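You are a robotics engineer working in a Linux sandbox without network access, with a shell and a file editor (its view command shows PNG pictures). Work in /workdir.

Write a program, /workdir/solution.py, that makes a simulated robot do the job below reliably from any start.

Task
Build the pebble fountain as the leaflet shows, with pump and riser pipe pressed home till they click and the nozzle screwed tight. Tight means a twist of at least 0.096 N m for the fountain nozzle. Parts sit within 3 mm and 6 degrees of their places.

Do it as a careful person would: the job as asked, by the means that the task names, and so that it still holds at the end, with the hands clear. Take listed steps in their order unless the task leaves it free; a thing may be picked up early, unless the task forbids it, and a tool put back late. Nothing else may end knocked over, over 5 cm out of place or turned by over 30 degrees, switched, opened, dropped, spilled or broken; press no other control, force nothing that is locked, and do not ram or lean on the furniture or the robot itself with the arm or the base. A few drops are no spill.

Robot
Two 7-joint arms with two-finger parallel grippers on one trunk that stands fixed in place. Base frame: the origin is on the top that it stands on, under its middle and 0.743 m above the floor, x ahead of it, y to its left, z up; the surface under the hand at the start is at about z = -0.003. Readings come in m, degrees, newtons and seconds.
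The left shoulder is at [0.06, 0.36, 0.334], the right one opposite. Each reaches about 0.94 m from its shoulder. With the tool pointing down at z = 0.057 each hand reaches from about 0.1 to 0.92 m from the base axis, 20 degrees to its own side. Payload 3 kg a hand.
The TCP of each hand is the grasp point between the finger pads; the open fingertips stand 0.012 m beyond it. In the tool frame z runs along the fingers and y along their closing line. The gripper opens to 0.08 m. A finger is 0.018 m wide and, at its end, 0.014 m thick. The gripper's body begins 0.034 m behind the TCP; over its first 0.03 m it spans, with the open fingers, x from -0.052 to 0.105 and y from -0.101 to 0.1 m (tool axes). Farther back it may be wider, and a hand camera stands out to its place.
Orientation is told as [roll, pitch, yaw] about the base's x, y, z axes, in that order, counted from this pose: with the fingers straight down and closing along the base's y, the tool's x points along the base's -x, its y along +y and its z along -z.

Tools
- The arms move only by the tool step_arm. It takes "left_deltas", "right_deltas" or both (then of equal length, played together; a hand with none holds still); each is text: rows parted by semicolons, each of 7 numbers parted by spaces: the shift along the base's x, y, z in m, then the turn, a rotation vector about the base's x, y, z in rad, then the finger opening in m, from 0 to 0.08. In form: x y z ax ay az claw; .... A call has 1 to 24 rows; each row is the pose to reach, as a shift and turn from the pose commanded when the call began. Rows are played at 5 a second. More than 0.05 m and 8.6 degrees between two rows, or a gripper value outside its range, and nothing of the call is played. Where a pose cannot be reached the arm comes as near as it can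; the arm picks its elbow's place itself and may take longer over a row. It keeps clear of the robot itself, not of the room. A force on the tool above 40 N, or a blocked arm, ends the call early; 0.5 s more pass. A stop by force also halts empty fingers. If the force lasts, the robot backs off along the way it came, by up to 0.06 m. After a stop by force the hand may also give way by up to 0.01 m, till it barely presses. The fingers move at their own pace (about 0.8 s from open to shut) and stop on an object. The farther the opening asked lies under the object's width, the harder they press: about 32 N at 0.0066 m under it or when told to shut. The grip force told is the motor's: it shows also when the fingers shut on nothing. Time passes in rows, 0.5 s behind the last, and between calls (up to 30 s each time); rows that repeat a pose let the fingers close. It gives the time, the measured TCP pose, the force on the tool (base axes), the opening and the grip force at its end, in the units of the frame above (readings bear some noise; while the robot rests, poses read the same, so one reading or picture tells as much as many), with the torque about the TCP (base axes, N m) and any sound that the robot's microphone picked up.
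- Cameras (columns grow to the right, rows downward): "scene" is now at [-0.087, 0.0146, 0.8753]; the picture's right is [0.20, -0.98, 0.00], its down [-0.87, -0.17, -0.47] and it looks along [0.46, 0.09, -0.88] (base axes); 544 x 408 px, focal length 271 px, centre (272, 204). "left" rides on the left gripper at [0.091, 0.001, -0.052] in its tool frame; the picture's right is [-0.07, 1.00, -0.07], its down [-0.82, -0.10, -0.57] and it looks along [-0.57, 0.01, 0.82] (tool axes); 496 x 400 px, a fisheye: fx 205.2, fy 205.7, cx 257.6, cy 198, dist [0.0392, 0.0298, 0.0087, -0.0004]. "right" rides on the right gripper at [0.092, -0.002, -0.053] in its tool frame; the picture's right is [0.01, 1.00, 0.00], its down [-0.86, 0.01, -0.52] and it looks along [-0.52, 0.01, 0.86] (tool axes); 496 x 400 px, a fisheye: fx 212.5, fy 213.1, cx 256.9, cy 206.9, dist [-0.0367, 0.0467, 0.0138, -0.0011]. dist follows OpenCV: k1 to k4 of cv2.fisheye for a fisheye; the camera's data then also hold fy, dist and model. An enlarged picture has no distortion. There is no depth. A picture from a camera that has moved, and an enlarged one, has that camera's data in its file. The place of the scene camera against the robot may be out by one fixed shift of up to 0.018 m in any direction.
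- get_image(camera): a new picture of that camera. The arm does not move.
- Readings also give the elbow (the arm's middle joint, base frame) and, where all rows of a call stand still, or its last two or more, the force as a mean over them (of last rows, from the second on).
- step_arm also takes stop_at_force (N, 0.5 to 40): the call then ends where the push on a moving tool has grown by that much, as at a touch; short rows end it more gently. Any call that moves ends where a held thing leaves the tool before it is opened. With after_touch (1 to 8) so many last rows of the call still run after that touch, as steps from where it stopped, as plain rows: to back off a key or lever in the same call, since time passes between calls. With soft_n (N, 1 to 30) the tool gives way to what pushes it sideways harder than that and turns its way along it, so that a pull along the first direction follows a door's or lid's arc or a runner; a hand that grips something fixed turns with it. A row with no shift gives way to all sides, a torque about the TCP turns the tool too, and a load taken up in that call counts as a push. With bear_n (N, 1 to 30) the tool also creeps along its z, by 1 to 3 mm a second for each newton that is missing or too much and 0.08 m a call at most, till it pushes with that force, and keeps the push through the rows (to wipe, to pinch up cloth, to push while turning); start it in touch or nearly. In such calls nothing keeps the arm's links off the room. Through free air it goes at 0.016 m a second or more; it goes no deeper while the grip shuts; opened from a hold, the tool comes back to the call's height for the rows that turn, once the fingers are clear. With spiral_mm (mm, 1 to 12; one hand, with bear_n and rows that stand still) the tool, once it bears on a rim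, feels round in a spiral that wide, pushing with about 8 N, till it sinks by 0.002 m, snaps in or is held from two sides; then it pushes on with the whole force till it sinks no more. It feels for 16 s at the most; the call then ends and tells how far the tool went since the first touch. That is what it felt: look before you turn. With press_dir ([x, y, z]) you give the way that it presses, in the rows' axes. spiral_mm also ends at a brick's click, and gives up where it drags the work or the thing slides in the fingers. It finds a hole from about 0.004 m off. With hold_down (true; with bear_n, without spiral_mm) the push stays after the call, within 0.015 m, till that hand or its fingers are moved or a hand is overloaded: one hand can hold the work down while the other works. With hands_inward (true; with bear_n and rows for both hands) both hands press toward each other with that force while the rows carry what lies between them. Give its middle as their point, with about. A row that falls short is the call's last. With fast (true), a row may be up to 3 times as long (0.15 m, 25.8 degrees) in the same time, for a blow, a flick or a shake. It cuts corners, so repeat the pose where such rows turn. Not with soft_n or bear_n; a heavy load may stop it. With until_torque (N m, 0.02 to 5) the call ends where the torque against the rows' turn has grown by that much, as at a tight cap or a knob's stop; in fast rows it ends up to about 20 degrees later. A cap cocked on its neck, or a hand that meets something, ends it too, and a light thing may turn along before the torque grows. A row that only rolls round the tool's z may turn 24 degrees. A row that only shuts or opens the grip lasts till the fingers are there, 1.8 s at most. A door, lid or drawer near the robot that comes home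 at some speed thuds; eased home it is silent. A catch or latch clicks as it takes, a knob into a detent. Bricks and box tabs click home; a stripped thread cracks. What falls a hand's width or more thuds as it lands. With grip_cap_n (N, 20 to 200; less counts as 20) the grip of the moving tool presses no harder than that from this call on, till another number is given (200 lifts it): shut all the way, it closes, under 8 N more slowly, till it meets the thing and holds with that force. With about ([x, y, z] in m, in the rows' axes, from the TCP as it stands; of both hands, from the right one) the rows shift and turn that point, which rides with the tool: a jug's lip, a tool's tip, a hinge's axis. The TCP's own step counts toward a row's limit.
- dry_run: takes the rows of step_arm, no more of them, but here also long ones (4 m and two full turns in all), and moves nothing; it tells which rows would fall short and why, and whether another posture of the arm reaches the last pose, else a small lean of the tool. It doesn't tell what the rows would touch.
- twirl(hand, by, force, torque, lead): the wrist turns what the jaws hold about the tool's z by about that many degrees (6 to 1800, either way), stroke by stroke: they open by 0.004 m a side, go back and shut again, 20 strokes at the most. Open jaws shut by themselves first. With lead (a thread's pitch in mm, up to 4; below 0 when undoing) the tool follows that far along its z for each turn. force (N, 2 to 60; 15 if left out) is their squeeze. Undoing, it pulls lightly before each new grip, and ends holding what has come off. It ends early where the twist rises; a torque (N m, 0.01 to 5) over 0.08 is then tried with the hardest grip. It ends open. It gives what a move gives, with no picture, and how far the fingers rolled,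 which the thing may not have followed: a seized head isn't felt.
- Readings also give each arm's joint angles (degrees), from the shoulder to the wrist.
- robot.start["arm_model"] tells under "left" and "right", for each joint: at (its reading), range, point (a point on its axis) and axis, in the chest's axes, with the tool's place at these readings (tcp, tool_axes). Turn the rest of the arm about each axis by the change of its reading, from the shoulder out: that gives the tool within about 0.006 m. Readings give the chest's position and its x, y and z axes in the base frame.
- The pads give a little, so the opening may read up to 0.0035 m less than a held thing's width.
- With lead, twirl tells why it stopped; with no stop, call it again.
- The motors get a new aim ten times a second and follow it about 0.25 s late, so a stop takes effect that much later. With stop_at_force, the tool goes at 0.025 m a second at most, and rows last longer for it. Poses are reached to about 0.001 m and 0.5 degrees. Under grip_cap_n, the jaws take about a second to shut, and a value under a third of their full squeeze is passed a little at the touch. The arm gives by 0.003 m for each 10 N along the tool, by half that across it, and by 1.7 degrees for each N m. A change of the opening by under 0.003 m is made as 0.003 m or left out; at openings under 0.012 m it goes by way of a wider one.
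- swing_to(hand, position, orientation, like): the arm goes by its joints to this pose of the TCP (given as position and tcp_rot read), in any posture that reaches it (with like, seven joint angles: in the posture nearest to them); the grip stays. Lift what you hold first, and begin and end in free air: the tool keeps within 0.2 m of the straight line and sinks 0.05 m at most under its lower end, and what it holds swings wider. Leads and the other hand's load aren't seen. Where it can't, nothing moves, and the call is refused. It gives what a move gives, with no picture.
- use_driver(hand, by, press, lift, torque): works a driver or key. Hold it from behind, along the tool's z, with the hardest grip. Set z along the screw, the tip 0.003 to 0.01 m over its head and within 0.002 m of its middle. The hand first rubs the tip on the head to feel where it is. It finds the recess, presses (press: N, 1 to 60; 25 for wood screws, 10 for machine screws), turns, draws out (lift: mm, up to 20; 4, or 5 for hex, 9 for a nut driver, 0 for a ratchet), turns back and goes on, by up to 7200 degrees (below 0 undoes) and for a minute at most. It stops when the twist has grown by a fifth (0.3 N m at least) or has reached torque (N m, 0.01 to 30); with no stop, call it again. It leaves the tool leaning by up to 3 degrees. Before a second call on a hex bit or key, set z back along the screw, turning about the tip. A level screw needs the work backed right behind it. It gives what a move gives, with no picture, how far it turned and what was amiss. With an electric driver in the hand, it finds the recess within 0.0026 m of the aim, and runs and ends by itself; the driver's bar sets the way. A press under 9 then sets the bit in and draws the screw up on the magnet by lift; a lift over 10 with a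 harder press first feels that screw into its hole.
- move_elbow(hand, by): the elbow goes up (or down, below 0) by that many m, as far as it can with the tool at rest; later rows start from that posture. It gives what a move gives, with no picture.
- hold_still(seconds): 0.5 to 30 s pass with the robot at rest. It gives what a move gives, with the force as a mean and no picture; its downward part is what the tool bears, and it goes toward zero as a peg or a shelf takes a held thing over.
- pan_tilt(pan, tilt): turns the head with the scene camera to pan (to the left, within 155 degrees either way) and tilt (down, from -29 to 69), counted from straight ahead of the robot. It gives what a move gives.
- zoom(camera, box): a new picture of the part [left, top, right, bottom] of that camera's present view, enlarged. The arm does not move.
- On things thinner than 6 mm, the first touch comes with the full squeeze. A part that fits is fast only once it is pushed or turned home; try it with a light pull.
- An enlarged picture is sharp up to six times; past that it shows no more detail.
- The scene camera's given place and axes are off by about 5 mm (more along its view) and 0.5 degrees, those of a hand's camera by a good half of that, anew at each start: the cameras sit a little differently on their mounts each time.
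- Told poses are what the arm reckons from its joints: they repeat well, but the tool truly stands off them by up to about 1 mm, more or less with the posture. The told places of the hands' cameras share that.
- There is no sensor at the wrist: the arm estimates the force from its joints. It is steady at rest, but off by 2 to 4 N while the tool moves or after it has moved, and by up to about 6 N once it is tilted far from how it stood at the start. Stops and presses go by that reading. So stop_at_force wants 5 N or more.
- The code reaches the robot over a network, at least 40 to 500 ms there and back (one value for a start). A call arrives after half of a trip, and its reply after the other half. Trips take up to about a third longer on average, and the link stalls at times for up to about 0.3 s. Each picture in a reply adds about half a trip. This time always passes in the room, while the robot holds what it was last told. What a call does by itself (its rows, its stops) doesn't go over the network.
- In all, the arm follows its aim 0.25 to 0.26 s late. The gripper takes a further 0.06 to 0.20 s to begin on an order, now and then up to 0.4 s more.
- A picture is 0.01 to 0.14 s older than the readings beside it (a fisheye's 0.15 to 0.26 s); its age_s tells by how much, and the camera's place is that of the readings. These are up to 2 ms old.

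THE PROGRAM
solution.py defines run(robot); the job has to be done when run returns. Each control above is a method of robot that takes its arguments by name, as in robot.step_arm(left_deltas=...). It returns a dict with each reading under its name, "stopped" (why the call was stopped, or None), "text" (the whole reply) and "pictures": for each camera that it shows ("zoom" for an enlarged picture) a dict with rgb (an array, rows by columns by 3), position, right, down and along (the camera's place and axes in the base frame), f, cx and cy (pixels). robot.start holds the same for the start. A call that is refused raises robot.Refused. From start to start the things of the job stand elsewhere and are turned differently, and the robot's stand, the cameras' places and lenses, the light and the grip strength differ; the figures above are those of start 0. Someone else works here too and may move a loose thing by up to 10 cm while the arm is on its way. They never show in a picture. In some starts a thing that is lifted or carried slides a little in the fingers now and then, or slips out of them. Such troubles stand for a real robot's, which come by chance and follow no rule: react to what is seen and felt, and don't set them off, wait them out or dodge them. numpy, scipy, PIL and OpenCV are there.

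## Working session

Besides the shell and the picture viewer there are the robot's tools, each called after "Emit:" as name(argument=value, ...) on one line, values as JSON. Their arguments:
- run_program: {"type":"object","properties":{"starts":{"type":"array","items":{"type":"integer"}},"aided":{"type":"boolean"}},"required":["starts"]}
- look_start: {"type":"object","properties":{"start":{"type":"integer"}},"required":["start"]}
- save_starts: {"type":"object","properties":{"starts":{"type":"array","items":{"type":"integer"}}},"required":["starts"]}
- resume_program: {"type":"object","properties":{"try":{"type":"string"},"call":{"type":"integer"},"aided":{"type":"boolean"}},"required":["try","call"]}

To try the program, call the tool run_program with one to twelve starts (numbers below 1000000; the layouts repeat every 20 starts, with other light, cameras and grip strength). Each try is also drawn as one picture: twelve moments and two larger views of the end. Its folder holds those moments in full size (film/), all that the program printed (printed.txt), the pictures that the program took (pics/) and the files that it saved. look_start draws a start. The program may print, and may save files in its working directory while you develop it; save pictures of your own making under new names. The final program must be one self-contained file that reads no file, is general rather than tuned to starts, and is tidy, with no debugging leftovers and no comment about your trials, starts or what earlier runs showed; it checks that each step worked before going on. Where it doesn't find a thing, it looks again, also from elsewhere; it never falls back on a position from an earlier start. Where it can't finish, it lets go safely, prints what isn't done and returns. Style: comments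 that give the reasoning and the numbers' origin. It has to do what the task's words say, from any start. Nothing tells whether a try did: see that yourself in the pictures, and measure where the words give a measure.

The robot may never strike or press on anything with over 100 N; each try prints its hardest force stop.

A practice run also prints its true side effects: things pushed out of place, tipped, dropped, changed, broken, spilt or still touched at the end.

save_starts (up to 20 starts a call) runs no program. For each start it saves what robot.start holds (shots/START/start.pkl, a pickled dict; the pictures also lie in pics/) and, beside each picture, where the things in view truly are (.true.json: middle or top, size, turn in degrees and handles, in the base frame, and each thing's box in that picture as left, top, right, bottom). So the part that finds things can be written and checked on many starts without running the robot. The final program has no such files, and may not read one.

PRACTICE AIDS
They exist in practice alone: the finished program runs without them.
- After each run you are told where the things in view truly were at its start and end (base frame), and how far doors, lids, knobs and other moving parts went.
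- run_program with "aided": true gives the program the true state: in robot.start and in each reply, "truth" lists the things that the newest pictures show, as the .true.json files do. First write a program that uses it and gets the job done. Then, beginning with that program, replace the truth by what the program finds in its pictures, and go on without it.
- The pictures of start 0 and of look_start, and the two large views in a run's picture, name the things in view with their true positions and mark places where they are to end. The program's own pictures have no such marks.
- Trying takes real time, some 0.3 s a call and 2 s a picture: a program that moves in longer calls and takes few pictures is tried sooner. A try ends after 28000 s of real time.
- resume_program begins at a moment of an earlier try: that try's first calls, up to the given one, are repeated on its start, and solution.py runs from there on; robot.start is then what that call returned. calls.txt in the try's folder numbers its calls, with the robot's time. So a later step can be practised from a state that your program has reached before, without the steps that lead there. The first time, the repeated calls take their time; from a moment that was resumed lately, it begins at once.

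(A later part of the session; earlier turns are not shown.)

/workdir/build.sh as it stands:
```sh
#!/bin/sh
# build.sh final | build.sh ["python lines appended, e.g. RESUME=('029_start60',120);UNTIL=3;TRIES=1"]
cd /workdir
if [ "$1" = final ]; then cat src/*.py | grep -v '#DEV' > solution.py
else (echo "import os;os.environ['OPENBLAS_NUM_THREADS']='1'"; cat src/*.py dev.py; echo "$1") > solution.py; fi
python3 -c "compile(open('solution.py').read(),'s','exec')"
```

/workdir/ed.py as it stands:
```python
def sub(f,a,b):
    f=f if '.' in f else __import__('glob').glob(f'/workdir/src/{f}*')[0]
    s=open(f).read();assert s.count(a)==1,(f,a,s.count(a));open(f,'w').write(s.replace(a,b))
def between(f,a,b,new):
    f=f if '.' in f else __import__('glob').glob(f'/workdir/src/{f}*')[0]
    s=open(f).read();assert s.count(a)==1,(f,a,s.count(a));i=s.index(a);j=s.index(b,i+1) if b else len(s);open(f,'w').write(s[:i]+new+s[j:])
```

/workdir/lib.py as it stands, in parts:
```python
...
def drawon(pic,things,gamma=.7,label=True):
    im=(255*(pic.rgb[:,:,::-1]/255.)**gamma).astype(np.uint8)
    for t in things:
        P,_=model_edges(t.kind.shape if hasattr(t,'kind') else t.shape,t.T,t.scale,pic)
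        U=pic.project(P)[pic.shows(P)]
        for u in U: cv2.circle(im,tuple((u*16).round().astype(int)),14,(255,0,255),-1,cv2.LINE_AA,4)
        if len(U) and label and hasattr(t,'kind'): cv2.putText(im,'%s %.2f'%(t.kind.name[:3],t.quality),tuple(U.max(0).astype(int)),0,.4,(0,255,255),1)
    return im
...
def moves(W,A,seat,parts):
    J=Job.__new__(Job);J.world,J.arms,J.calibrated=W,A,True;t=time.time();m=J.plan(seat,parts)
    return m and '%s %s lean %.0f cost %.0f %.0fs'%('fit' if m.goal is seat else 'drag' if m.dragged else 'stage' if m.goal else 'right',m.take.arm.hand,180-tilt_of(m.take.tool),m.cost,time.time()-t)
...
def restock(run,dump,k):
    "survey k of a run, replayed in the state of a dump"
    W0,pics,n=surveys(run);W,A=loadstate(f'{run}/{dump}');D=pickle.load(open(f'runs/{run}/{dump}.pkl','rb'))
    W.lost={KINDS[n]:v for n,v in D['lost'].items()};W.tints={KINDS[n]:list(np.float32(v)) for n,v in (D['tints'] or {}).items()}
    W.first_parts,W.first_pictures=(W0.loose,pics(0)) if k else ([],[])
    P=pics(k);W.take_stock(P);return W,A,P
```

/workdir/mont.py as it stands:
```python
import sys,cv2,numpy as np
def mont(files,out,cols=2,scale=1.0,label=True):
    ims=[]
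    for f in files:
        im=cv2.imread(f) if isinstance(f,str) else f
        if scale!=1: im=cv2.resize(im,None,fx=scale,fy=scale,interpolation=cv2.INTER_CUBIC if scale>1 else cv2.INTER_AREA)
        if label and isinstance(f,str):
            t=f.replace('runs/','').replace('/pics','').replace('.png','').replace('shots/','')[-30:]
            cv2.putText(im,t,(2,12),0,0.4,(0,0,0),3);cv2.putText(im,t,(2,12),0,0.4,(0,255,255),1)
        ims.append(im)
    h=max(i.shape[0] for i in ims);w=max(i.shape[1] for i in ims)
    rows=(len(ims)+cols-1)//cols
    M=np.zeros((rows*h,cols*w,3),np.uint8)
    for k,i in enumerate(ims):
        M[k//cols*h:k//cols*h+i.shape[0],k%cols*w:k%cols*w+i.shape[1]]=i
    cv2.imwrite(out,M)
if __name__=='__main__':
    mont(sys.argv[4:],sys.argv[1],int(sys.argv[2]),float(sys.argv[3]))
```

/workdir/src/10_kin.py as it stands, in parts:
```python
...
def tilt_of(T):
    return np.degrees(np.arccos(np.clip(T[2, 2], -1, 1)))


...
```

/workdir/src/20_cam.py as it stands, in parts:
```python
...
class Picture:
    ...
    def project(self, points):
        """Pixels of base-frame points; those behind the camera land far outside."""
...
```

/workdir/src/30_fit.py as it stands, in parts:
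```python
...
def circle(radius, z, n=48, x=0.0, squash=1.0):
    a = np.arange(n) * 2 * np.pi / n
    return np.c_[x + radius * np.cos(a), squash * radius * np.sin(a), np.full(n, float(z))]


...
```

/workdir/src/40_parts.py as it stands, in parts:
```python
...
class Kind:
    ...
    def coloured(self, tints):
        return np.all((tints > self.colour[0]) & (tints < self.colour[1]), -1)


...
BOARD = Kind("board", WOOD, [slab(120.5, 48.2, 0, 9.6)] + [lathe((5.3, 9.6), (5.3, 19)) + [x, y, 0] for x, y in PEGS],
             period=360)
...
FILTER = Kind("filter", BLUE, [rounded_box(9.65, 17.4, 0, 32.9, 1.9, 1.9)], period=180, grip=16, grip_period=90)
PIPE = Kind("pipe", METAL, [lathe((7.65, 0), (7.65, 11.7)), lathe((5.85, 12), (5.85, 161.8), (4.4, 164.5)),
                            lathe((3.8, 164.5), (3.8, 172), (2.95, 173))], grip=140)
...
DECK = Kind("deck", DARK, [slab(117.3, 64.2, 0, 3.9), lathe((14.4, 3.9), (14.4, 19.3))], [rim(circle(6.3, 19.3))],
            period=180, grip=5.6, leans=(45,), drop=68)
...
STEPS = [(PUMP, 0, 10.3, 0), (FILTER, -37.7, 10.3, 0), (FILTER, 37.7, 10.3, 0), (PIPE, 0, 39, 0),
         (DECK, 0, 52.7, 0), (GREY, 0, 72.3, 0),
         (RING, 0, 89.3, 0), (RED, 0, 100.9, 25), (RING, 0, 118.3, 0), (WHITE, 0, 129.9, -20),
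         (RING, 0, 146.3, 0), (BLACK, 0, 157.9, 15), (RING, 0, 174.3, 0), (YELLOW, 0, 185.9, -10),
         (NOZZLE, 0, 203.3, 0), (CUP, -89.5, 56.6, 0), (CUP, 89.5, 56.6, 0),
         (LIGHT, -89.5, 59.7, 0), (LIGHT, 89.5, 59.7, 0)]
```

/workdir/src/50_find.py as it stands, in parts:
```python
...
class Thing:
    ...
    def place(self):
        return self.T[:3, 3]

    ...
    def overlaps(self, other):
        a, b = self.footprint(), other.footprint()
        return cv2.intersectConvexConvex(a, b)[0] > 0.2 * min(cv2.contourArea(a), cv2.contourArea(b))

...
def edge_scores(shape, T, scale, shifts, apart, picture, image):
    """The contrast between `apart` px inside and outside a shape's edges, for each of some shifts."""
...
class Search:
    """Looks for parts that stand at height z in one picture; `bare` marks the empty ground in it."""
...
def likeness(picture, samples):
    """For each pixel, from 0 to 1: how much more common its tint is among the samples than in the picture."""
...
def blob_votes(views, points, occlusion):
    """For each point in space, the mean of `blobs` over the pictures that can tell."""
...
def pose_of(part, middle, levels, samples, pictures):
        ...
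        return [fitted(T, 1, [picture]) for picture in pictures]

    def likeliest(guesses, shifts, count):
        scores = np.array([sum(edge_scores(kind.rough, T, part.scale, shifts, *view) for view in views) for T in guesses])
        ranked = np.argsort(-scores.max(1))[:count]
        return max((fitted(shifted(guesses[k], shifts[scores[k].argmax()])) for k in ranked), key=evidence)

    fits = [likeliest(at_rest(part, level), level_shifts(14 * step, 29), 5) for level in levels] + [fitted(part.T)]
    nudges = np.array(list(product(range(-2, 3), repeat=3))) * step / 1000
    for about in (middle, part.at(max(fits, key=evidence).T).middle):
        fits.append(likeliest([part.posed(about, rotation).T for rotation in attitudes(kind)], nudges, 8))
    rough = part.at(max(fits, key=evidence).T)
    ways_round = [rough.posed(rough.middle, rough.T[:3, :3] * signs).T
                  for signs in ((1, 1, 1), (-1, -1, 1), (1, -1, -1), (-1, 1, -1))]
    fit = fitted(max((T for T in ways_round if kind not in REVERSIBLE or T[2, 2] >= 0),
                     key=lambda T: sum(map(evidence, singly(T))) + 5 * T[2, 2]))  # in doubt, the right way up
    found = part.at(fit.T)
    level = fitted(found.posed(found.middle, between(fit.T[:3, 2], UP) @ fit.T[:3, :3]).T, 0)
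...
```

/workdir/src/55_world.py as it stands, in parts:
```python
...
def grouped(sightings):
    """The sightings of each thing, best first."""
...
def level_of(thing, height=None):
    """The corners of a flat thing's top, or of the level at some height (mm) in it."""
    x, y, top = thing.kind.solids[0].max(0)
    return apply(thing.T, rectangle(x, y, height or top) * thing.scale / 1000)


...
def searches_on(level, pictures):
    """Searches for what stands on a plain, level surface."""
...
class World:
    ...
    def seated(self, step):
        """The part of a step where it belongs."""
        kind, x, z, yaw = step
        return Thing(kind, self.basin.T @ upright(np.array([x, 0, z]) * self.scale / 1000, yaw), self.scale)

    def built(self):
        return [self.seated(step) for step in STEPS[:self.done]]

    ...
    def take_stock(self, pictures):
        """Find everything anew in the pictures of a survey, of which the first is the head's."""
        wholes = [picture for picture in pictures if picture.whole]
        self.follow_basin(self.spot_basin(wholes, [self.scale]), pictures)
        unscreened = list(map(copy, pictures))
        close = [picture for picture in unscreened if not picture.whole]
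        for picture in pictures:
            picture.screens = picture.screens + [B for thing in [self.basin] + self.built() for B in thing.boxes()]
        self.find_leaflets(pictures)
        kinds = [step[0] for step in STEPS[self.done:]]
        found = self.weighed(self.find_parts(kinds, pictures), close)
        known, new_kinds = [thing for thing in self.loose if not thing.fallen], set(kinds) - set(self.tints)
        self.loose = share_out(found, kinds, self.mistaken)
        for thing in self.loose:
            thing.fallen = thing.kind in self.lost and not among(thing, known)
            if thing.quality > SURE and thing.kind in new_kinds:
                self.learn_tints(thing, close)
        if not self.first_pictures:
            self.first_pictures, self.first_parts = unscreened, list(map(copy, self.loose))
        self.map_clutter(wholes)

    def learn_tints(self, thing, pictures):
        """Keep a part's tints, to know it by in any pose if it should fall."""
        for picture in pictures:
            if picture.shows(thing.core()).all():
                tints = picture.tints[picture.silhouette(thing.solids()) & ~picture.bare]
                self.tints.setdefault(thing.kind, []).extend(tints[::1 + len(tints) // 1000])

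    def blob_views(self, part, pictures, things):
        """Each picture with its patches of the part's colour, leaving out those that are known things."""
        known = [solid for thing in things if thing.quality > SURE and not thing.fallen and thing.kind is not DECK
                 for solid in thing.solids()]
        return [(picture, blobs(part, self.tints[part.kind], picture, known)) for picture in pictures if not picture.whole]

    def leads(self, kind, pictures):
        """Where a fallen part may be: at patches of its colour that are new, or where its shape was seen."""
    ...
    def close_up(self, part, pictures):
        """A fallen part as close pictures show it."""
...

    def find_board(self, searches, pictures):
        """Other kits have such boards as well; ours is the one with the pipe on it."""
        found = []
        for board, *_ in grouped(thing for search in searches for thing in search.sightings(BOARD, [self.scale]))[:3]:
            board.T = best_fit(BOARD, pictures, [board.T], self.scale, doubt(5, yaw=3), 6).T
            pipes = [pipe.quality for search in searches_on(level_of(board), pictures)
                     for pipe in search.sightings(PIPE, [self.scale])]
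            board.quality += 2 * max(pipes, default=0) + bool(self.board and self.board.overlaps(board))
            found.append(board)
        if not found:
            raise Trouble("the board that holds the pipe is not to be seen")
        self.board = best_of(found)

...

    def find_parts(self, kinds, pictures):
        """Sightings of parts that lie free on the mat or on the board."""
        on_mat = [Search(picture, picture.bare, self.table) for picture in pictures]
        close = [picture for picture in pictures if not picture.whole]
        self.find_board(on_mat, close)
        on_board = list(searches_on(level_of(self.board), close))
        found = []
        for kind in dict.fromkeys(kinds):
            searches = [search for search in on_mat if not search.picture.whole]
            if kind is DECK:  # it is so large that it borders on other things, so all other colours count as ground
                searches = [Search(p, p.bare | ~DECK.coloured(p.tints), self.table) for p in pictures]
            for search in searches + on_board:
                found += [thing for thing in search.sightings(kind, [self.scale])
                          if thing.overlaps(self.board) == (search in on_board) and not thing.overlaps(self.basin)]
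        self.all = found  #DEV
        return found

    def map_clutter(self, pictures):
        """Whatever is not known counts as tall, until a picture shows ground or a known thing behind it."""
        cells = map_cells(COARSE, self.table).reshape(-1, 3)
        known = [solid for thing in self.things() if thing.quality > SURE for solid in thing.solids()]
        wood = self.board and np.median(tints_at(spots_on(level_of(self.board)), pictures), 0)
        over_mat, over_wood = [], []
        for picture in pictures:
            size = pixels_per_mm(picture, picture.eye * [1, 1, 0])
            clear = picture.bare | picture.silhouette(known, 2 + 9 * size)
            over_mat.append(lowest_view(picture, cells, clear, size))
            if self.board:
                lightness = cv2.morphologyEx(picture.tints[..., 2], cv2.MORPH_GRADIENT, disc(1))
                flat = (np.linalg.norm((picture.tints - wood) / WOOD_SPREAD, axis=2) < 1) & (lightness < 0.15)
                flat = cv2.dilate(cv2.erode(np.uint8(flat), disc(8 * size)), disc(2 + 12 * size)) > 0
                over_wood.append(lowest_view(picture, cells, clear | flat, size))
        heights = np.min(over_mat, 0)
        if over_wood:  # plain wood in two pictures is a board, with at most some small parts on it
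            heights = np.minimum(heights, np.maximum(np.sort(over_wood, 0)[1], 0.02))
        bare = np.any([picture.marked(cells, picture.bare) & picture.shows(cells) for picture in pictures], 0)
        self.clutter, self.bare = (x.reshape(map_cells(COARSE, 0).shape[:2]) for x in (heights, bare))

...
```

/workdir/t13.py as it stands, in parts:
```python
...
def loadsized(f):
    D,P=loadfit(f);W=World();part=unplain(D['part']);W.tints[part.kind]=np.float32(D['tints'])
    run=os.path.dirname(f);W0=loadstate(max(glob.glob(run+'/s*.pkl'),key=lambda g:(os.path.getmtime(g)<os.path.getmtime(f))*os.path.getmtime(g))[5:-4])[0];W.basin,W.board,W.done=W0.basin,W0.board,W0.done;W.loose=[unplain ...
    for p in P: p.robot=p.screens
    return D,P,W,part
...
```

```bash
cd /workdir && cat t13.py; cat > tmp/x.py <<'E'
exec(open('t13.py').read())
import resource
ims=[]
for f in sorted(glob.glob(sys.argv[1])):
    D,P,W,part=loadsized(f);t=time.time()
    if part.place[0]<0: continue
    s=W.close_up(part,P);print(f[14:26],'q%.2f col%.2f t%.0f'%(s.quality,s.coloured,tilt_of(s.T)),1000*s.middle,'%.0fs'%(time.time()-t),resource.getrusage(0).ru_maxrss//1024,flush=True)
    ims.append(cv2.resize(drawon(P[-1],[s],label=False),(220,220),interpolation=cv2.INTER_AREA))
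mont(ims,'tmp/a.png',5)
E
timeout 400 ./py tmp/x.py 'runs/060*/f02*sized.pkl'
```

```text
exec(open('lib.py').read())
def sizedcases(pat):
    out=[];keys=[]
    for f in sorted(glob.glob(f'runs/{pat}/f*_sized.pkl')):
        D=pickle.load(open(f,'rb'));part=unplain(D['part']);tr=D['truth']
        there=bool(tr) and np.linalg.norm(tr['centre']-part.middle)<.05
        at=np.array(tr['centre']) if there else part.middle;key=(f[5:17],part.kind.name,there)
        if sum(k==key and np.linalg.norm(a-at)<(.004 if there else .03) for k,a in keys)>=1: continue
        keys.append((key,at));out.append((f,there))
    return out
def loadsized(f):
    D,P=loadfit(f);W=World();part=unplain(D['part']);W.tints[part.kind]=np.float32(D['tints'])
    run=os.path.dirname(f);W0=loadstate(max(glob.glob(run+'/s*.pkl'),key=lambda g:(os.path.getmtime(g)<os.path.getmtime(f))*os.path.getmtime(g))[5:-4])[0];W.basin,W.board,W.done=W0.basin,W0.board,W0.done;W.loose=[unplain(t) for t in D['known'][:len(D['known'])-W.done]]
    for p in P: p.robot=p.screens
    return D,P,W,part
if __name__=='__main__' and len(sys.argv)>1 and sys.argv[1]=='list':
    for f,there in sizedcases(sys.argv[2]):
        D=pickle.load(open(f,'rb'));part=unplain(D['part']);tr=D['truth'];s=part.at(D['T'])
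        if there and np.linalg.norm(tr['centre']-s.middle)<.004 and abs(tilt_of(s.T)-tr['tilt'])<6: continue
        print(f[14:-10],part.kind.name[:6],'T' if there else '-','%.2f'%D['support'],(1000*s.middle).round().astype(int),'%.0f'%tilt_of(s.T),there and tr['tilt'])
172/f02_022_ q0.59 col0.25 t18 [266.06 314.49  42.73] 9s 148
175/f02_023_ q0.64 col0.55 t5 [317.54 -26.04   7.72] 9s 155
176/f02_022_ q0.32 col0.45 t69 [378.21  26.56  55.67] 10s 156
176/f02_023_ q0.42 col0.27 t98 [340.02 102.08  -7.89] 8s 156
177/f02_021_ q0.76 col0.58 t16 [402.73 320.06  36.98] 9s 162
177/f02_022_ q0.22 col0.24 t173 [444.36 429.98  -0.88] 8s 162
177/f02_023_ q0.79 col0.61 t16 [402.3  319.54  37.67] 9s 162
```

View /workdir/tmp/a.png

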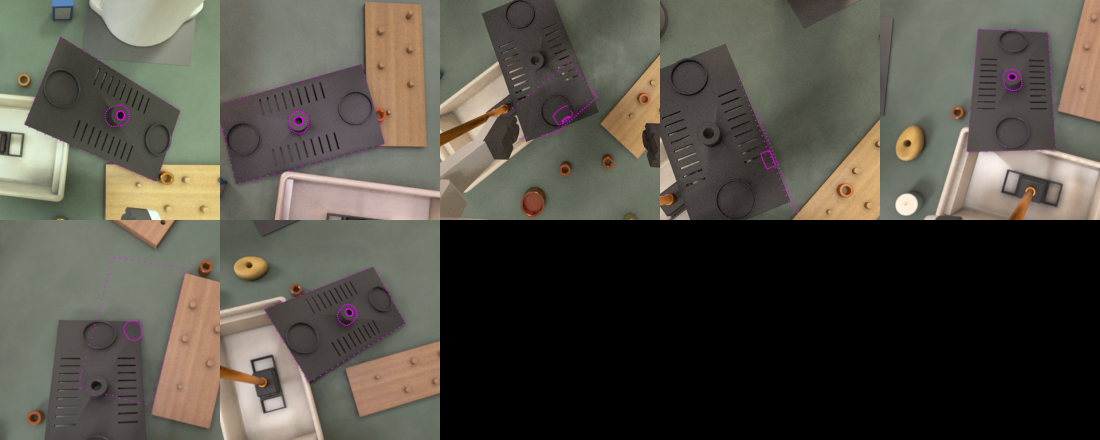

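```bash
cd /workdir && cat > tmp/e.py <<'E'
exec(open('ed.py').read())
sub('50','''        scores = np.array([sum(edge_scores(kind.rough, T, part.scale, shifts, *view) for view in views) for T in guesses])
''','''        guesses = [T for T in guesses if kind is not DECK or abs(T[2, 2]) > 0.4]  # on edge, it would match any line
        scores = np.sum([[edge_scores(kind.rough, T, part.scale, shifts, *view) for T in guesses] for view in views], 0)
''')
E
./py tmp/e.py; timeout 400 ./py tmp/x.py 'runs/060*/f02*sized.pkl'
```

```text
172/f02_022_ q0.59 col0.25 t18 [266.06 314.49  42.73] 5s 146
175/f02_023_ q0.64 col0.55 t5 [317.54 -26.04   7.72] 5s 152
176/f02_022_ q0.33 col0.43 t65 [381.6   23.51  60.59] 6s 154
176/f02_023_ q0.38 col0.44 t63 [317.88  91.43   5.29] 5s 154
177/f02_021_ q0.76 col0.58 t16 [402.73 320.06  36.98] 5s 157
177/f02_022_ q0.22 col0.24 t173 [444.36 429.98  -0.88] 6s 159
177/f02_023_ q0.79 col0.61 t16 [402.3  319.54  37.67] 6s 159
```

```bash
cd /workdir && cat > tmp/y.py <<'E'
exec(open('t13.py').read())
ims=[]
for f in sorted(glob.glob('runs/060*176/f02_02[23]_sized.pkl')):
    D,P,W,part=loadsized(f)
    steps = np.linspace(-1, 1, 25) * .08
    cells = part.middle + np.array(list(product(steps, steps, 2 * steps)));cells = cells[cells[:, 2] > W.table]
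    V=W.blob_views(part, P, W.loose + W.built());votes = blob_votes(V, cells, occlusion=True)
    m=cells[votes >= 0.93 * votes.max()].mean(0);print(part.middle,m,votes.max())
    for p,(b,t) in V[::2]:
        l=likeness(p,W.tints[DECK]);im=np.uint8(255*np.dstack([l,l,b/b.max()]));cv2.circle(im,tuple(p.project(m).astype(int)),8,(0,255,0),-1)
        ims.append(cv2.resize(im,(220,220)))
mont(ims,'tmp/a.png',4)
E
timeout 400 ./py tmp/y.py
```

```text
[0.36 0.02 0.03] [0.35 0.04 0.04] 0.22082334011793137
[0.26 0.12 0.  ] [0.25 0.06 0.05] 0.1522626355290413
```

View /workdir/tmp/a.png

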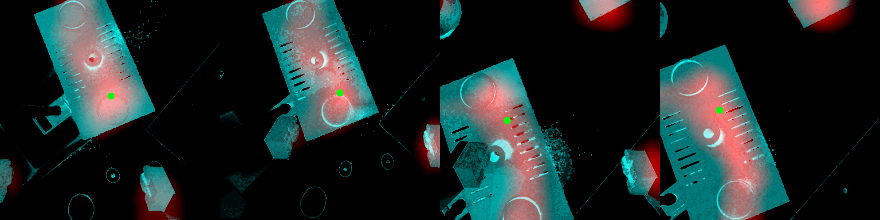

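```bash
cd /workdir && cat > tmp/e.py <<'E'
exec(open('ed.py').read())
sub('50','''    nudges = np.array(list(product(range(-2, 3), repeat=3))) * step / 1000
''','''    across = range(-5, 6) if kind is DECK else range(-2, 3)  # sheen on the deck draws `middle` toward one end
    nudges = np.array(list(product(across, across, range(-2, 3)))) * step / 1000
''')
E
./py tmp/e.py; timeout 400 ./py tmp/x.py 'runs/060*/f02*sized.pkl'
```

```text
172/f02_022_ q0.58 col0.25 t18 [266.06 314.49  42.73] 13s 148
175/f02_023_ q0.64 col0.55 t5 [317.54 -26.04   7.72] 13s 156
176/f02_022_ q0.29 col0.34 t67 [394.47  59.53  36.3 ] 14s 157
176/f02_023_ q0.58 col0.47 t0 [283.93  32.89  63.21] 13s 157
177/f02_021_ q0.76 col0.58 t16 [402.73 320.06  36.98] 12s 159
177/f02_022_ q0.22 col0.24 t173 [444.36 429.98  -0.88] 13s 160
177/f02_023_ q0.79 col0.61 t16 [402.3  319.54  37.66] 12s 160
```

```bash
cd /workdir && ./build.sh "PFAR=.75;STEPS[1:3]=[];DROPS=[2];UNTIL=3"; (while true; do free -m | awk '/Mem/{print $3}'; sleep 10; done > tmp/mem.txt 2>/dev/null & echo $! > tmp/mem.pid)
```

```text
(no output)
```

Emit:
run_program(starts=[172,175,176,177])

```text
start 172: the program ran to its end; ended at 1252 s after 674 calls; force stops 0; side effects: none; picture: runs/061_start172/film.png
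truly, at the start (base frame, m): fountain basin middle [0.325, 0.124, 0.031], turned -90.0 degrees; filter cartridge middle [0.497, 0.008, 0.017], turned -64.0 degrees; filter cartridge middle [0.086, 0.22, 0.017], turned -174.0 degrees; fountain deck middle [0.244, 0.393, 0.01], turned -88.0 degrees; candle cup middle [0.346, -0.172, 0.006], turned 19.0 degrees; tea light middle [0.542, 0.189, 0.008], turned -179.0 degrees; candle cup middle [0.452, -0.111, 0.006], turned 85.0 degrees; tea light middle [0.511, -0.218, 0.008], turned -5.0 degrees; grey pebble middle [0.144, 0.064, 0.009], turned 26.0 degrees; spacer ring middle [0.244, 0.548, 0.006], turned -141.0 degrees; red pebble middle [0.435, -0.281, 0.009], turned -98.0 degrees; white pebble middle [0.561, -0.294, 0.008], turned 101.0 degrees; spacer ring middle [0.559, 0.291, 0.006], turned -30.0 degrees; black pebble middle [0.225, -0.231, 0.008], turned -3.0 degrees; spacer ring middle [0.35, 0.406, 0.016], turned 114.0 degrees; yellow pebble middle [0.232, -0.136, 0.008], turned -62.0 degrees
truly, at the end (base frame, m): fountain basin middle [0.325, 0.125, 0.031], turned -90.0 degrees; filter cartridge middle [0.497, 0.008, 0.017], turned -64.0 degrees; filter cartridge middle [0.086, 0.22, 0.017], turned -174.0 degrees; fountain deck middle [0.325, 0.126, 0.062], turned -90.0 degrees; candle cup middle [0.346, -0.172, 0.006], turned 19.0 degrees; tea light middle [0.542, 0.189, 0.008], turned -179.0 degrees; candle cup middle [0.452, -0.111, 0.006], turned 85.0 degrees; grey pebble middle [0.144, 0.064, 0.009], turned 26.0 degrees; spacer ring middle [0.244, 0.548, 0.006], turned -141.0 degrees; spacer ring middle [0.559, 0.291, 0.006], turned -30.0 degrees; black pebble middle [0.225, -0.231, 0.008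], turned -3.0 degrees; spacer ring middle [0.361, -0.07, 0.006], turned -5.0 degrees; yellow pebble middle [0.232, -0.136, 0.008], turned -62.0 degrees; fountain pump middle [0.325, 0.125, 0.029], turned 90.0 degrees; riser pipe middle [0.325, 0.125, 0.126], turned -60.0 degrees; fountain nozzle middle [0.29, -0.06, 0.012], turned 151.0 degrees
dev drop deck at [0.29 0.23 0.28]
no deck can be reached
no deck can be reached
no deck can be reached
no deck can be reached
the deck did not stay where it was put
steps 3 calls 674 real 1193 cpu 362 MB 1003

start 175: the program ran to its end; ended at 1203 s after 696 calls; force stops 0; side effects: none; picture: runs/061_start175/film.png
truly, at the start (base frame, m): fountain basin middle [0.423, -0.178, 0.025], turned 178.0 degrees; filter cartridge middle [0.204, -0.137, 0.011], turned 161.0 degrees; filter cartridge middle [0.113, -0.123, 0.011], turned 24.0 degrees; fountain deck middle [0.22, 0.12, 0.004], turned 24.0 degrees; candle cup middle [0.211, -0.532, 0.001], turned -168.0 degrees; tea light middle [0.509, -0.574, 0.002], turned 157.0 degrees; candle cup middle [0.507, -0.352, 0.001], turned -151.0 degrees; tea light middle [0.496, -0.449, 0.002], turned -156.0 degrees; grey pebble middle [0.496, -0.684, 0.003], turned -74.0 degrees; spacer ring middle [0.581, -0.012, 0.0], turned -157.0 degrees; red pebble middle [0.393, -0.337, 0.003], turned -67.0 degrees; spacer ring middle [0.194, -0.214, 0.0], turned 128.0 degrees; white pebble middle [0.157, -0.628, 0.003], turned 173.0 degrees; spacer ring middle [0.628, -0.172, 0.0], turned -155.0 degrees; black pebble middle [0.336, -0.474, 0.003], turned -104.0 degrees; spacer ring middle [0.438, 0.0, 0.01], turned 69.0 degrees
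truly, at the end (base frame, m): fountain basin middle [0.423, -0.178, 0.025], turned 178.0 degrees; filter cartridge middle [0.204, -0.137, 0.011], turned 161.0 degrees; filter cartridge middle [0.113, -0.123, 0.011], turned 24.0 degrees; fountain deck middle [0.412, -0.036, 0.012], turned -3.0 degrees; candle cup middle [0.211, -0.532, 0.001], turned -168.0 degrees; tea light middle [0.509, -0.574, 0.002], turned 157.0 degrees; candle cup middle [0.507, -0.352, 0.001], turned -151.0 degrees; tea light middle [0.496, -0.449, 0.002], turned -156.0 degrees; grey pebble middle [0.496, -0.684, 0.003], turned -74.0 degrees; spacer ring middle [0.581, -0.012, 0.0], turned -157.0 degrees; red pebble middle [0.393, -0.337, 0.003], turned -67.0 degrees; spacer ring middle [0.194, -0.214, 0.0], turned 128.0 degrees; white pebble middle [0.157, -0.628, 0.003], turned 173.0 degrees; spacer ring middle [0.628, -0.172, 0.0], turned -155.0 degrees; black pebble middle [0.336, -0.474, 0.003], turned -104.0 degrees; spacer ring middle [0.437, 0.049, 0.01], turned 138.0 degrees
dev drop deck at [ 0.32 -0.03  0.27]
the deck slipped out of the fingers
the fingers did not close on the deck
the fingers did not close on the deck
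the fingers did not close on the deck
the fingers did not close on the deck
the fingers did not close on the deck
the fingers did not close on the deck
Not done: deck, grey pebble, ring, red pebble, ring, white pebble, ring, black pebble, ring, yellow pebble, nozzle, cup, cup, tea light, tea light
steps 2 calls 696 real 1216 cpu 431 MB 861

start 176: the program ran to its end; ended at 1565 s after 696 calls; force stops 0; side effects: none; picture: runs/061_start176/film.png
truly, at the start (base frame, m): fountain basin middle [0.33, -0.063, 0.031], turned -80.0 degrees; filter cartridge middle [0.2, -0.197, 0.017], turned 36.0 degrees; filter cartridge middle [0.547, -0.196, 0.017], turned -27.0 degrees; fountain deck middle [0.221, 0.176, 0.01], turned 174.0 degrees; candle cup middle [0.516, -0.112, 0.006], turned -103.0 degrees; tea light middle [0.545, -0.31, 0.008], turned 148.0 degrees; candle cup middle [0.455, -0.32, 0.006], turned -89.0 degrees; tea light middle [0.485, -0.419, 0.008], turned -101.0 degrees; grey pebble middle [0.235, -0.264, 0.009], turned 5.0 degrees; spacer ring middle [0.62, 0.264, 0.006], turned -8.0 degrees; red pebble middle [0.239, -0.399, 0.009], turned 86.0 degrees; spacer ring middle [0.491, -0.028, 0.006], turned -38.0 degrees; white pebble middle [0.343, -0.344, 0.008], turned -74.0 degrees; spacer ring middle [0.441, 0.174, 0.016], turned -36.0 degrees; black pebble middle [0.302, -0.458, 0.008], turned -114.0 degrees; spacer ring middle [0.517, 0.053, 0.006], turned -172.0 degrees
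truly, at the end (base frame, m): fountain basin middle [0.33, -0.063, 0.031], turned -80.0 degrees; filter cartridge middle [0.2, -0.197, 0.017], turned 36.0 degrees; filter cartridge middle [0.547, -0.196, 0.017], turned -27.0 degrees; fountain deck middle [0.289, 0.138, 0.01], turned -171.0 degrees; candle cup middle [0.516, -0.112, 0.006], turned -103.0 degrees; tea light middle [0.545, -0.31, 0.008], turned 148.0 degrees; candle cup middle [0.455, -0.32, 0.006], turned -89.0 degrees; tea light middle [0.485, -0.419, 0.008], turned -101.0 degrees; grey pebble middle [0.235, -0.264, 0.009], turned 5.0 degrees; spacer ring middle [0.62, 0.264, 0.006], turned -8.0 degrees; red pebble middle [0.239, -0.399, 0.009], turned 86.0 degrees; spacer ring middle [0.491, -0.028, 0.006], turned -38.0 degrees; white pebble middle [0.343, -0.344, 0.008], turned -74.0 degrees; spacer ring middle [0.56, 0.351, 0.006], turned -35.0 degrees; black pebble middle [0.302, -0.458, 0.008], turned -114.0 degrees; spacer ring middle [0.517, 0.053, 0.006], turned -172.0 degrees
dev drop deck at [ 0.31 -0.01  0.29]
no deck can be reached
the fingers did not close on the deck
the fingers did not close on the deck
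the fingers did not close on the deck
the fingers did not close on the deck
the fingers did not close on the deck
no deck can be reached
Not done: deck, grey pebble, ring, red pebble, ring, white pebble, ring, black pebble, ring, yellow pebble, nozzle, cup, cup, tea light, tea light
steps 2 calls 696 real 1370 cpu 461 MB 1074

start 177: the program ran to its end; ended at 444 s after 274 calls; force stops 0; side effects: none; picture: runs/061_start177/film.png
truly, at the start (base frame, m): fountain basin middle [0.443, 0.139, 0.031], turned 167.0 degrees; filter cartridge middle [0.251, -0.062, 0.016], turned 73.0 degrees; filter cartridge middle [0.312, -0.131, 0.016], turned 174.0 degrees; fountain deck middle [0.378, 0.431, 0.009], turned -85.0 degrees; candle cup middle [0.422, -0.272, 0.005], turned -176.0 degrees; tea light middle [0.145, -0.158, 0.007], turned -42.0 degrees; candle cup middle [0.387, -0.15, 0.005], turned 96.0 degrees; tea light middle [0.224, 0.102, 0.007], turned 176.0 degrees; grey pebble middle [0.142, -0.054, 0.008], turned -47.0 degrees; spacer ring middle [0.764, 0.284, 0.005], turned 63.0 degrees; red pebble middle [0.353, -0.243, 0.008], turned 78.0 degrees; spacer ring middle [0.77, 0.388, 0.005], turned 140.0 degrees; white pebble middle [0.234, -0.204, 0.007], turned 8.0 degrees; spacer ring middle [0.298, 0.272, 0.005], turned -23.0 degrees; black pebble middle [0.388, -0.043, 0.007], turned -113.0 degrees; spacer ring middle [0.567, 0.543, 0.005], turned 16.0 degrees
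truly, at the end (base frame, m): fountain basin middle [0.443, 0.138, 0.031], turned 167.0 degrees; filter cartridge middle [0.251, -0.062, 0.016], turned 73.0 degrees; filter cartridge middle [0.312, -0.131, 0.016], turned 174.0 degrees; fountain deck middle [0.444, 0.139, 0.063], turned 167.0 degrees; candle cup middle [0.422, -0.272, 0.005], turned -176.0 degrees; tea light middle [0.145, -0.158, 0.007], turned -42.0 degrees; candle cup middle [0.387, -0.15, 0.005], turned 96.0 degrees; tea light middle [0.224, 0.102, 0.007], turned 176.0 degrees; grey pebble middle [0.142, -0.054, 0.008], turned -47.0 degrees; red pebble middle [0.353, -0.243, 0.008], turned 78.0 degrees; white pebble middle [0.234, -0.204, 0.007], turned 8.0 degrees; spacer ring middle [0.298, 0.272, 0.005], turned -23.0 degrees; black pebble middle [0.388, -0.043, 0.007], turned -113.0 degrees; spacer ring middle [0.567, 0.543, 0.005], turned 16.0 degrees; yellow pebble middle [0.216, 0.211, 0.007], turned -105.0 degrees; fountain pump middle [0.443, 0.138, 0.029], turned -13.0 degrees
dev drop deck at [0.38 0.43 0.08]
steps 3 calls 274 real 409 cpu 99 MB 718
```

```bash
cd /workdir && sort -n tmp/mem.txt | tail -1; for s in 172 175 176; do echo "== $s"; sed -n '/dev drop/,$p' runs/061_start$s/log.txt | grep "!!\|in lead\|in sized\|in plan\|jaws<take\|_examine" | cut -c1-125 | sed 's/  */ /g' | head -$([ $s = 172 ] && echo 22 || echo 24); done
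```

```text
2618
== 172
!! dev drop deck at [0.29 0.23 0.28]
 in plan none deck
!! no deck can be reached
 in plan none deck
 fit 02_021_examine deck sup 0.92/0.81 mv [ 0.7 -0.3 -1.1] at [350.4 406.8 8.3] 0.0 sc 1.009
267 471 jaws<take<take<fetch<make_room<fetch l [353.4 405.9 25.9] F [-1.2, 2.5, 1.0] w 0.0205 25.1 
 in plan none deck
!! no deck can be reached
 in plan none deck
 fit 02_023_examine deck sup 0.88/0.79 mv [ 0.6 0.3 -1.1] at [210.5 165.6 -1.4] 0.0 sc 1.009
341 604 jaws<take<take<fetch<make_room<fetch r [207.1 164.5 16.2] F [3.9, -1.4, 1.4] w 0.0205 24.8 
 in plan none deck
!! no deck can be reached
 in plan none deck
 fit 02_025_examine deck sup 0.96/0.66 mv [ 0.2 -0.3 -0.2] at [456.7 255.5 -0.5] -0.0 sc 1.009
409 724 jaws<take<take<fetch<make_room<fetch l [459.7 255.1 16.6] F [-1.3, 2.1, 0.3] w 0.0248 25.0 
 in plan none deck
!! no deck can be reached
 in lead 0.30 0.15 [276. 238. 43.72]
 in sized deck q 0.93 col 0.77 tilt 20 [261. 312. 42.] None
 in plan 13.1 right right lean 10 [0.26 0.31 0.04] None 3s
 fit 02_028_examine deck sup 0.90/0.65 mv [-0.1 -0.2 0.3 -0.1] at [260.5 311.5 40.4] -88.5 sc 1.009
== 175
!! dev drop deck at [ 0.32 -0.03 0.27]
 in lead 0.34 0.15 [246. -32. 2.62]
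 in sized deck q 0.80 col 0.76 tilt 2 [302. -16. 2.] None
 in plan 6.8 fit right lean 44 [ 0.3 -0.02 -0. ] [ 0.42 -0.18 0.05] 1s
 fit 02_024_examine deck sup 0.83/0.49 mv [-0.5 -0.3 -0.7 -0.1] at [300.9 -15.9 -1.1] 21.7 sc 0.990
254 417 jaws<take<take<fetch r [302. -14.1 20.9] F [-2.1, 1.2, 0.8] w 0.028 36.8 
!! the deck slipped out of the fingers
 in lead 0.32 0.15 [486. -38. 2.62]
 in sized deck q 0.49 col 0.61 tilt 9 [413. -37. 16.] None
 in lead 0.31 0.15 [330. -44. 86.62]
 in sized deck q 0.65 col 0.77 tilt 10 [412. -37. 18.] None
 in plan 11.3 right left lean 10 [ 0.41 -0.04 0.02] None 0s
 fit 02_031_examine deck sup 0.63/0.44 mv [ 0.4 -0.4 1.3 0.1] at [411.2 -37.1 17.8] -4.6 sc 0.990
346 572 jaws<take<take<fetch l [408.5 -37.2 33.9] F [-1.2, 0.0, -0.6] w 0.0 27.5 
347 575 jaws<take<take<fetch l [408.5 -37.2 33.9] F [-1.3, -0.1, -0.6] w 0.036 0.0 
!! the fingers did not close on the deck
 in lead 0.30 0.15 [378. -44. 74.62]
 in sized deck q 0.65 col 0.72 tilt 9 [410. -37. 16.] None
 in plan 11.5 right left lean 9 [ 0.41 -0.04 0.01] None 0s
 fit 02_033_examine deck sup 0.54/0.40 mv [-0.2 0.1 2. 0.1] at [412.3 -36.8 15.8] -4.4 sc 0.990
417 703 jaws<take<take<fetch l [410.1 -37.8 33.8] F [0.4, -0.2, -1.7] w 0.0 29.3 
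418 705 jaws<take<take<fetch l [410.1 -37.8 33.8] F [0.4, 0.0, -1.5] w 0.036 0.1 
!! the fingers did not close on the deck
 in lead 0.33 0.15 [420. -38. 2.62]
== 176
!! dev drop deck at [ 0.31 -0.01 0.29]
 in lead 0.31 0.15 [366. 130. 7.31]
 in sized deck q 0.70 col 0.67 tilt 179 [289. 139. 17.] None
 in plan none deck
!! no deck can be reached
 in lead 0.32 0.15 [360. 142. 19.31]
 in sized deck q 0.63 col 0.69 tilt 0 [289. 139. 17.] None
 in plan 7.9 fit right lean 45 [0.29 0.14 0.01] [ 0.33 -0.06 0.05] 0s
 fit 02_024_examine deck sup 0.64/0.48 mv [ 0.1 0.1 -0.5 0.1] at [288.7 137.8 14.2] -171.1 sc 1.012
305 682 jaws<take<take<fetch r [289.2 140.6 35.6] F [0.9, 0.3, 1.3] w 0.0 32.2 
306 684 jaws<take<take<fetch r [289.2 140.6 35.5] F [1.1, 0.3, 1.2] w 0.037 0.0 
!! the fingers did not close on the deck
 in lead 0.33 0.15 [354. 136. 31.31]
 in sized deck q 0.54 col 0.61 tilt 0 [289. 140. 17.] None
 in plan 7.9 fit right lean 45 [0.29 0.14 0.01] [ 0.33 -0.06 0.05] 0s
 fit 02_026_examine deck sup 0.67/0.47 mv [-0.1 0.7 -0.6 0. ] at [288.7 137.8 14. ] 8.9 sc 1.012
380 853 jaws<take<take<fetch r [289.4 140.7 35.1] F [2.4, -1.5, 3.2] w 0.0 31.9 
381 856 jaws<take<take<fetch r [289.4 140.7 35.1] F [2.4, -1.7, 3.1] w 0.037 0.1 
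!! the fingers did not close on the deck
 in lead 0.31 0.15 [330. 130. 79.31]
 in sized deck q 0.63 col 0.67 tilt 0 [289. 139. 17.] None
 in plan 7.9 fit right lean 45 [0.29 0.14 0.02] [ 0.33 -0.06 0.05] 0s
 fit 02_028_examine deck sup 0.62/0.47 mv [-0.1 0.9 -1.3 0. ] at [288.5 137.9 14. ] 8.9 sc 1.012
456 1029 jaws<take<take<fetch r [288.7 141.5 36.8] F [2.0, -1.5, 2.8] w 0.0 30.6 
```

```bash
cd /workdir && cat > tmp/e.py <<'E'
exec(open('ed.py').read())
between('55','    def find_parts(self','    def map_clutter','''    def find_parts(self, kinds, pictures):
        """Sightings of parts that lie free on the mat or on the board."""
        def sightings(search, sought):
            return [thing for kind in sought for thing in search.sightings(kind, [self.scale])]

        small, on_mat = [kind for kind in dict.fromkeys(kinds) if kind is not DECK], []
        for picture in pictures:
            on_mat += sightings(Search(picture, picture.bare, self.table), [BOARD] + small * (not picture.whole))
            if DECK in kinds:  # it is so large that it borders on other things, so all other colours count as ground
                on_mat += sightings(Search(picture, picture.bare | ~DECK.coloured(picture.tints), self.table), [DECK])
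        close = [picture for picture in pictures if not picture.whole]
        self.choose_board([thing for thing in on_mat if thing.kind is BOARD], close)
        on_board = [thing for search in searches_on(level_of(self.board), close) for thing in sightings(search, small)]
        return [thing for thing in on_mat + on_board if thing.kind is not BOARD
                and thing.overlaps(self.board) == (thing in on_board) and not thing.overlaps(self.basin)]

''')
sub('55','def find_board(self, searches, pictures):','def choose_board(self, sightings, pictures):')
sub('55','grouped(thing for search in searches for thing in search.sightings(BOARD, [self.scale]))[:3]','grouped(sightings)[:3]')
sub('55','self.learn_tints(thing, close)','self.learn_tints(thing, unscreened if thing.kind is DECK else close)')
E
./py tmp/e.py; cat > tmp/y.py <<'E'
exec(open('lib.py').read())
import tracemalloc,functools
def watch(cls,name):
    f=getattr(cls,name)
    def g(*a,**k):
        b=tracemalloc.get_traced_memory()[0];tracemalloc.reset_peak();r=f(*a,**k);c,p=tracemalloc.get_traced_memory();print(name,b>>20,'peak',p>>20);return r
    setattr(cls,name,g)
for n in 'spot_basin find_leaflets find_parts map_clutter leads'.split(): watch(World,n)
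tracemalloc.start()
run='061_start172';f=sorted(glob.glob(f'runs/{run}/s*.pkl'),key=os.path.getmtime)[0]
W,A,P=restock(run,os.path.basename(f)[:-4],0);print({k.name:len(v) for k,v in W.tints.items()},len(W.loose),[(p.rgb.shape,p.tints.dtype) for p in P[:2]],[k for k,v in P[1].__dict__.items() if getattr(v,'nbytes',0)>1e5])
W.leads(DECK,P);W.leads(PIPE,P)
watch(Job,'plan');print(moves(W,A,W.seated(STEPS[1]),[t for t in W.loose if t.kind is FILTER][:2]))
E
timeout 550 ./py tmp/y.py
```

```text
spot_basin 60 peak 130
find_leaflets 60 peak 142
find_parts 60 peak 130
map_clutter 64 peak 80
{'black pebble': 1718, 'red pebble': 1896, 'white pebble': 1806, 'ring': 3529, 'filter': 3178, 'deck': 1774, 'pump': 1219, 'tea light': 2533, 'cup': 3000, 'pipe': 2689, 'yellow pebble': 1392, 'nozzle': 1291, 'grey pebble': 1720} 19 [((408, 544, 3), dtype('float32')), ((408, 544, 3), dtype('float32'))] ['rgb', 'tints', 'bare']
leads 62 peak 134
leads 62 peak 144
plan 62 peak 109
fit right lean 0 cost 5 0s
```

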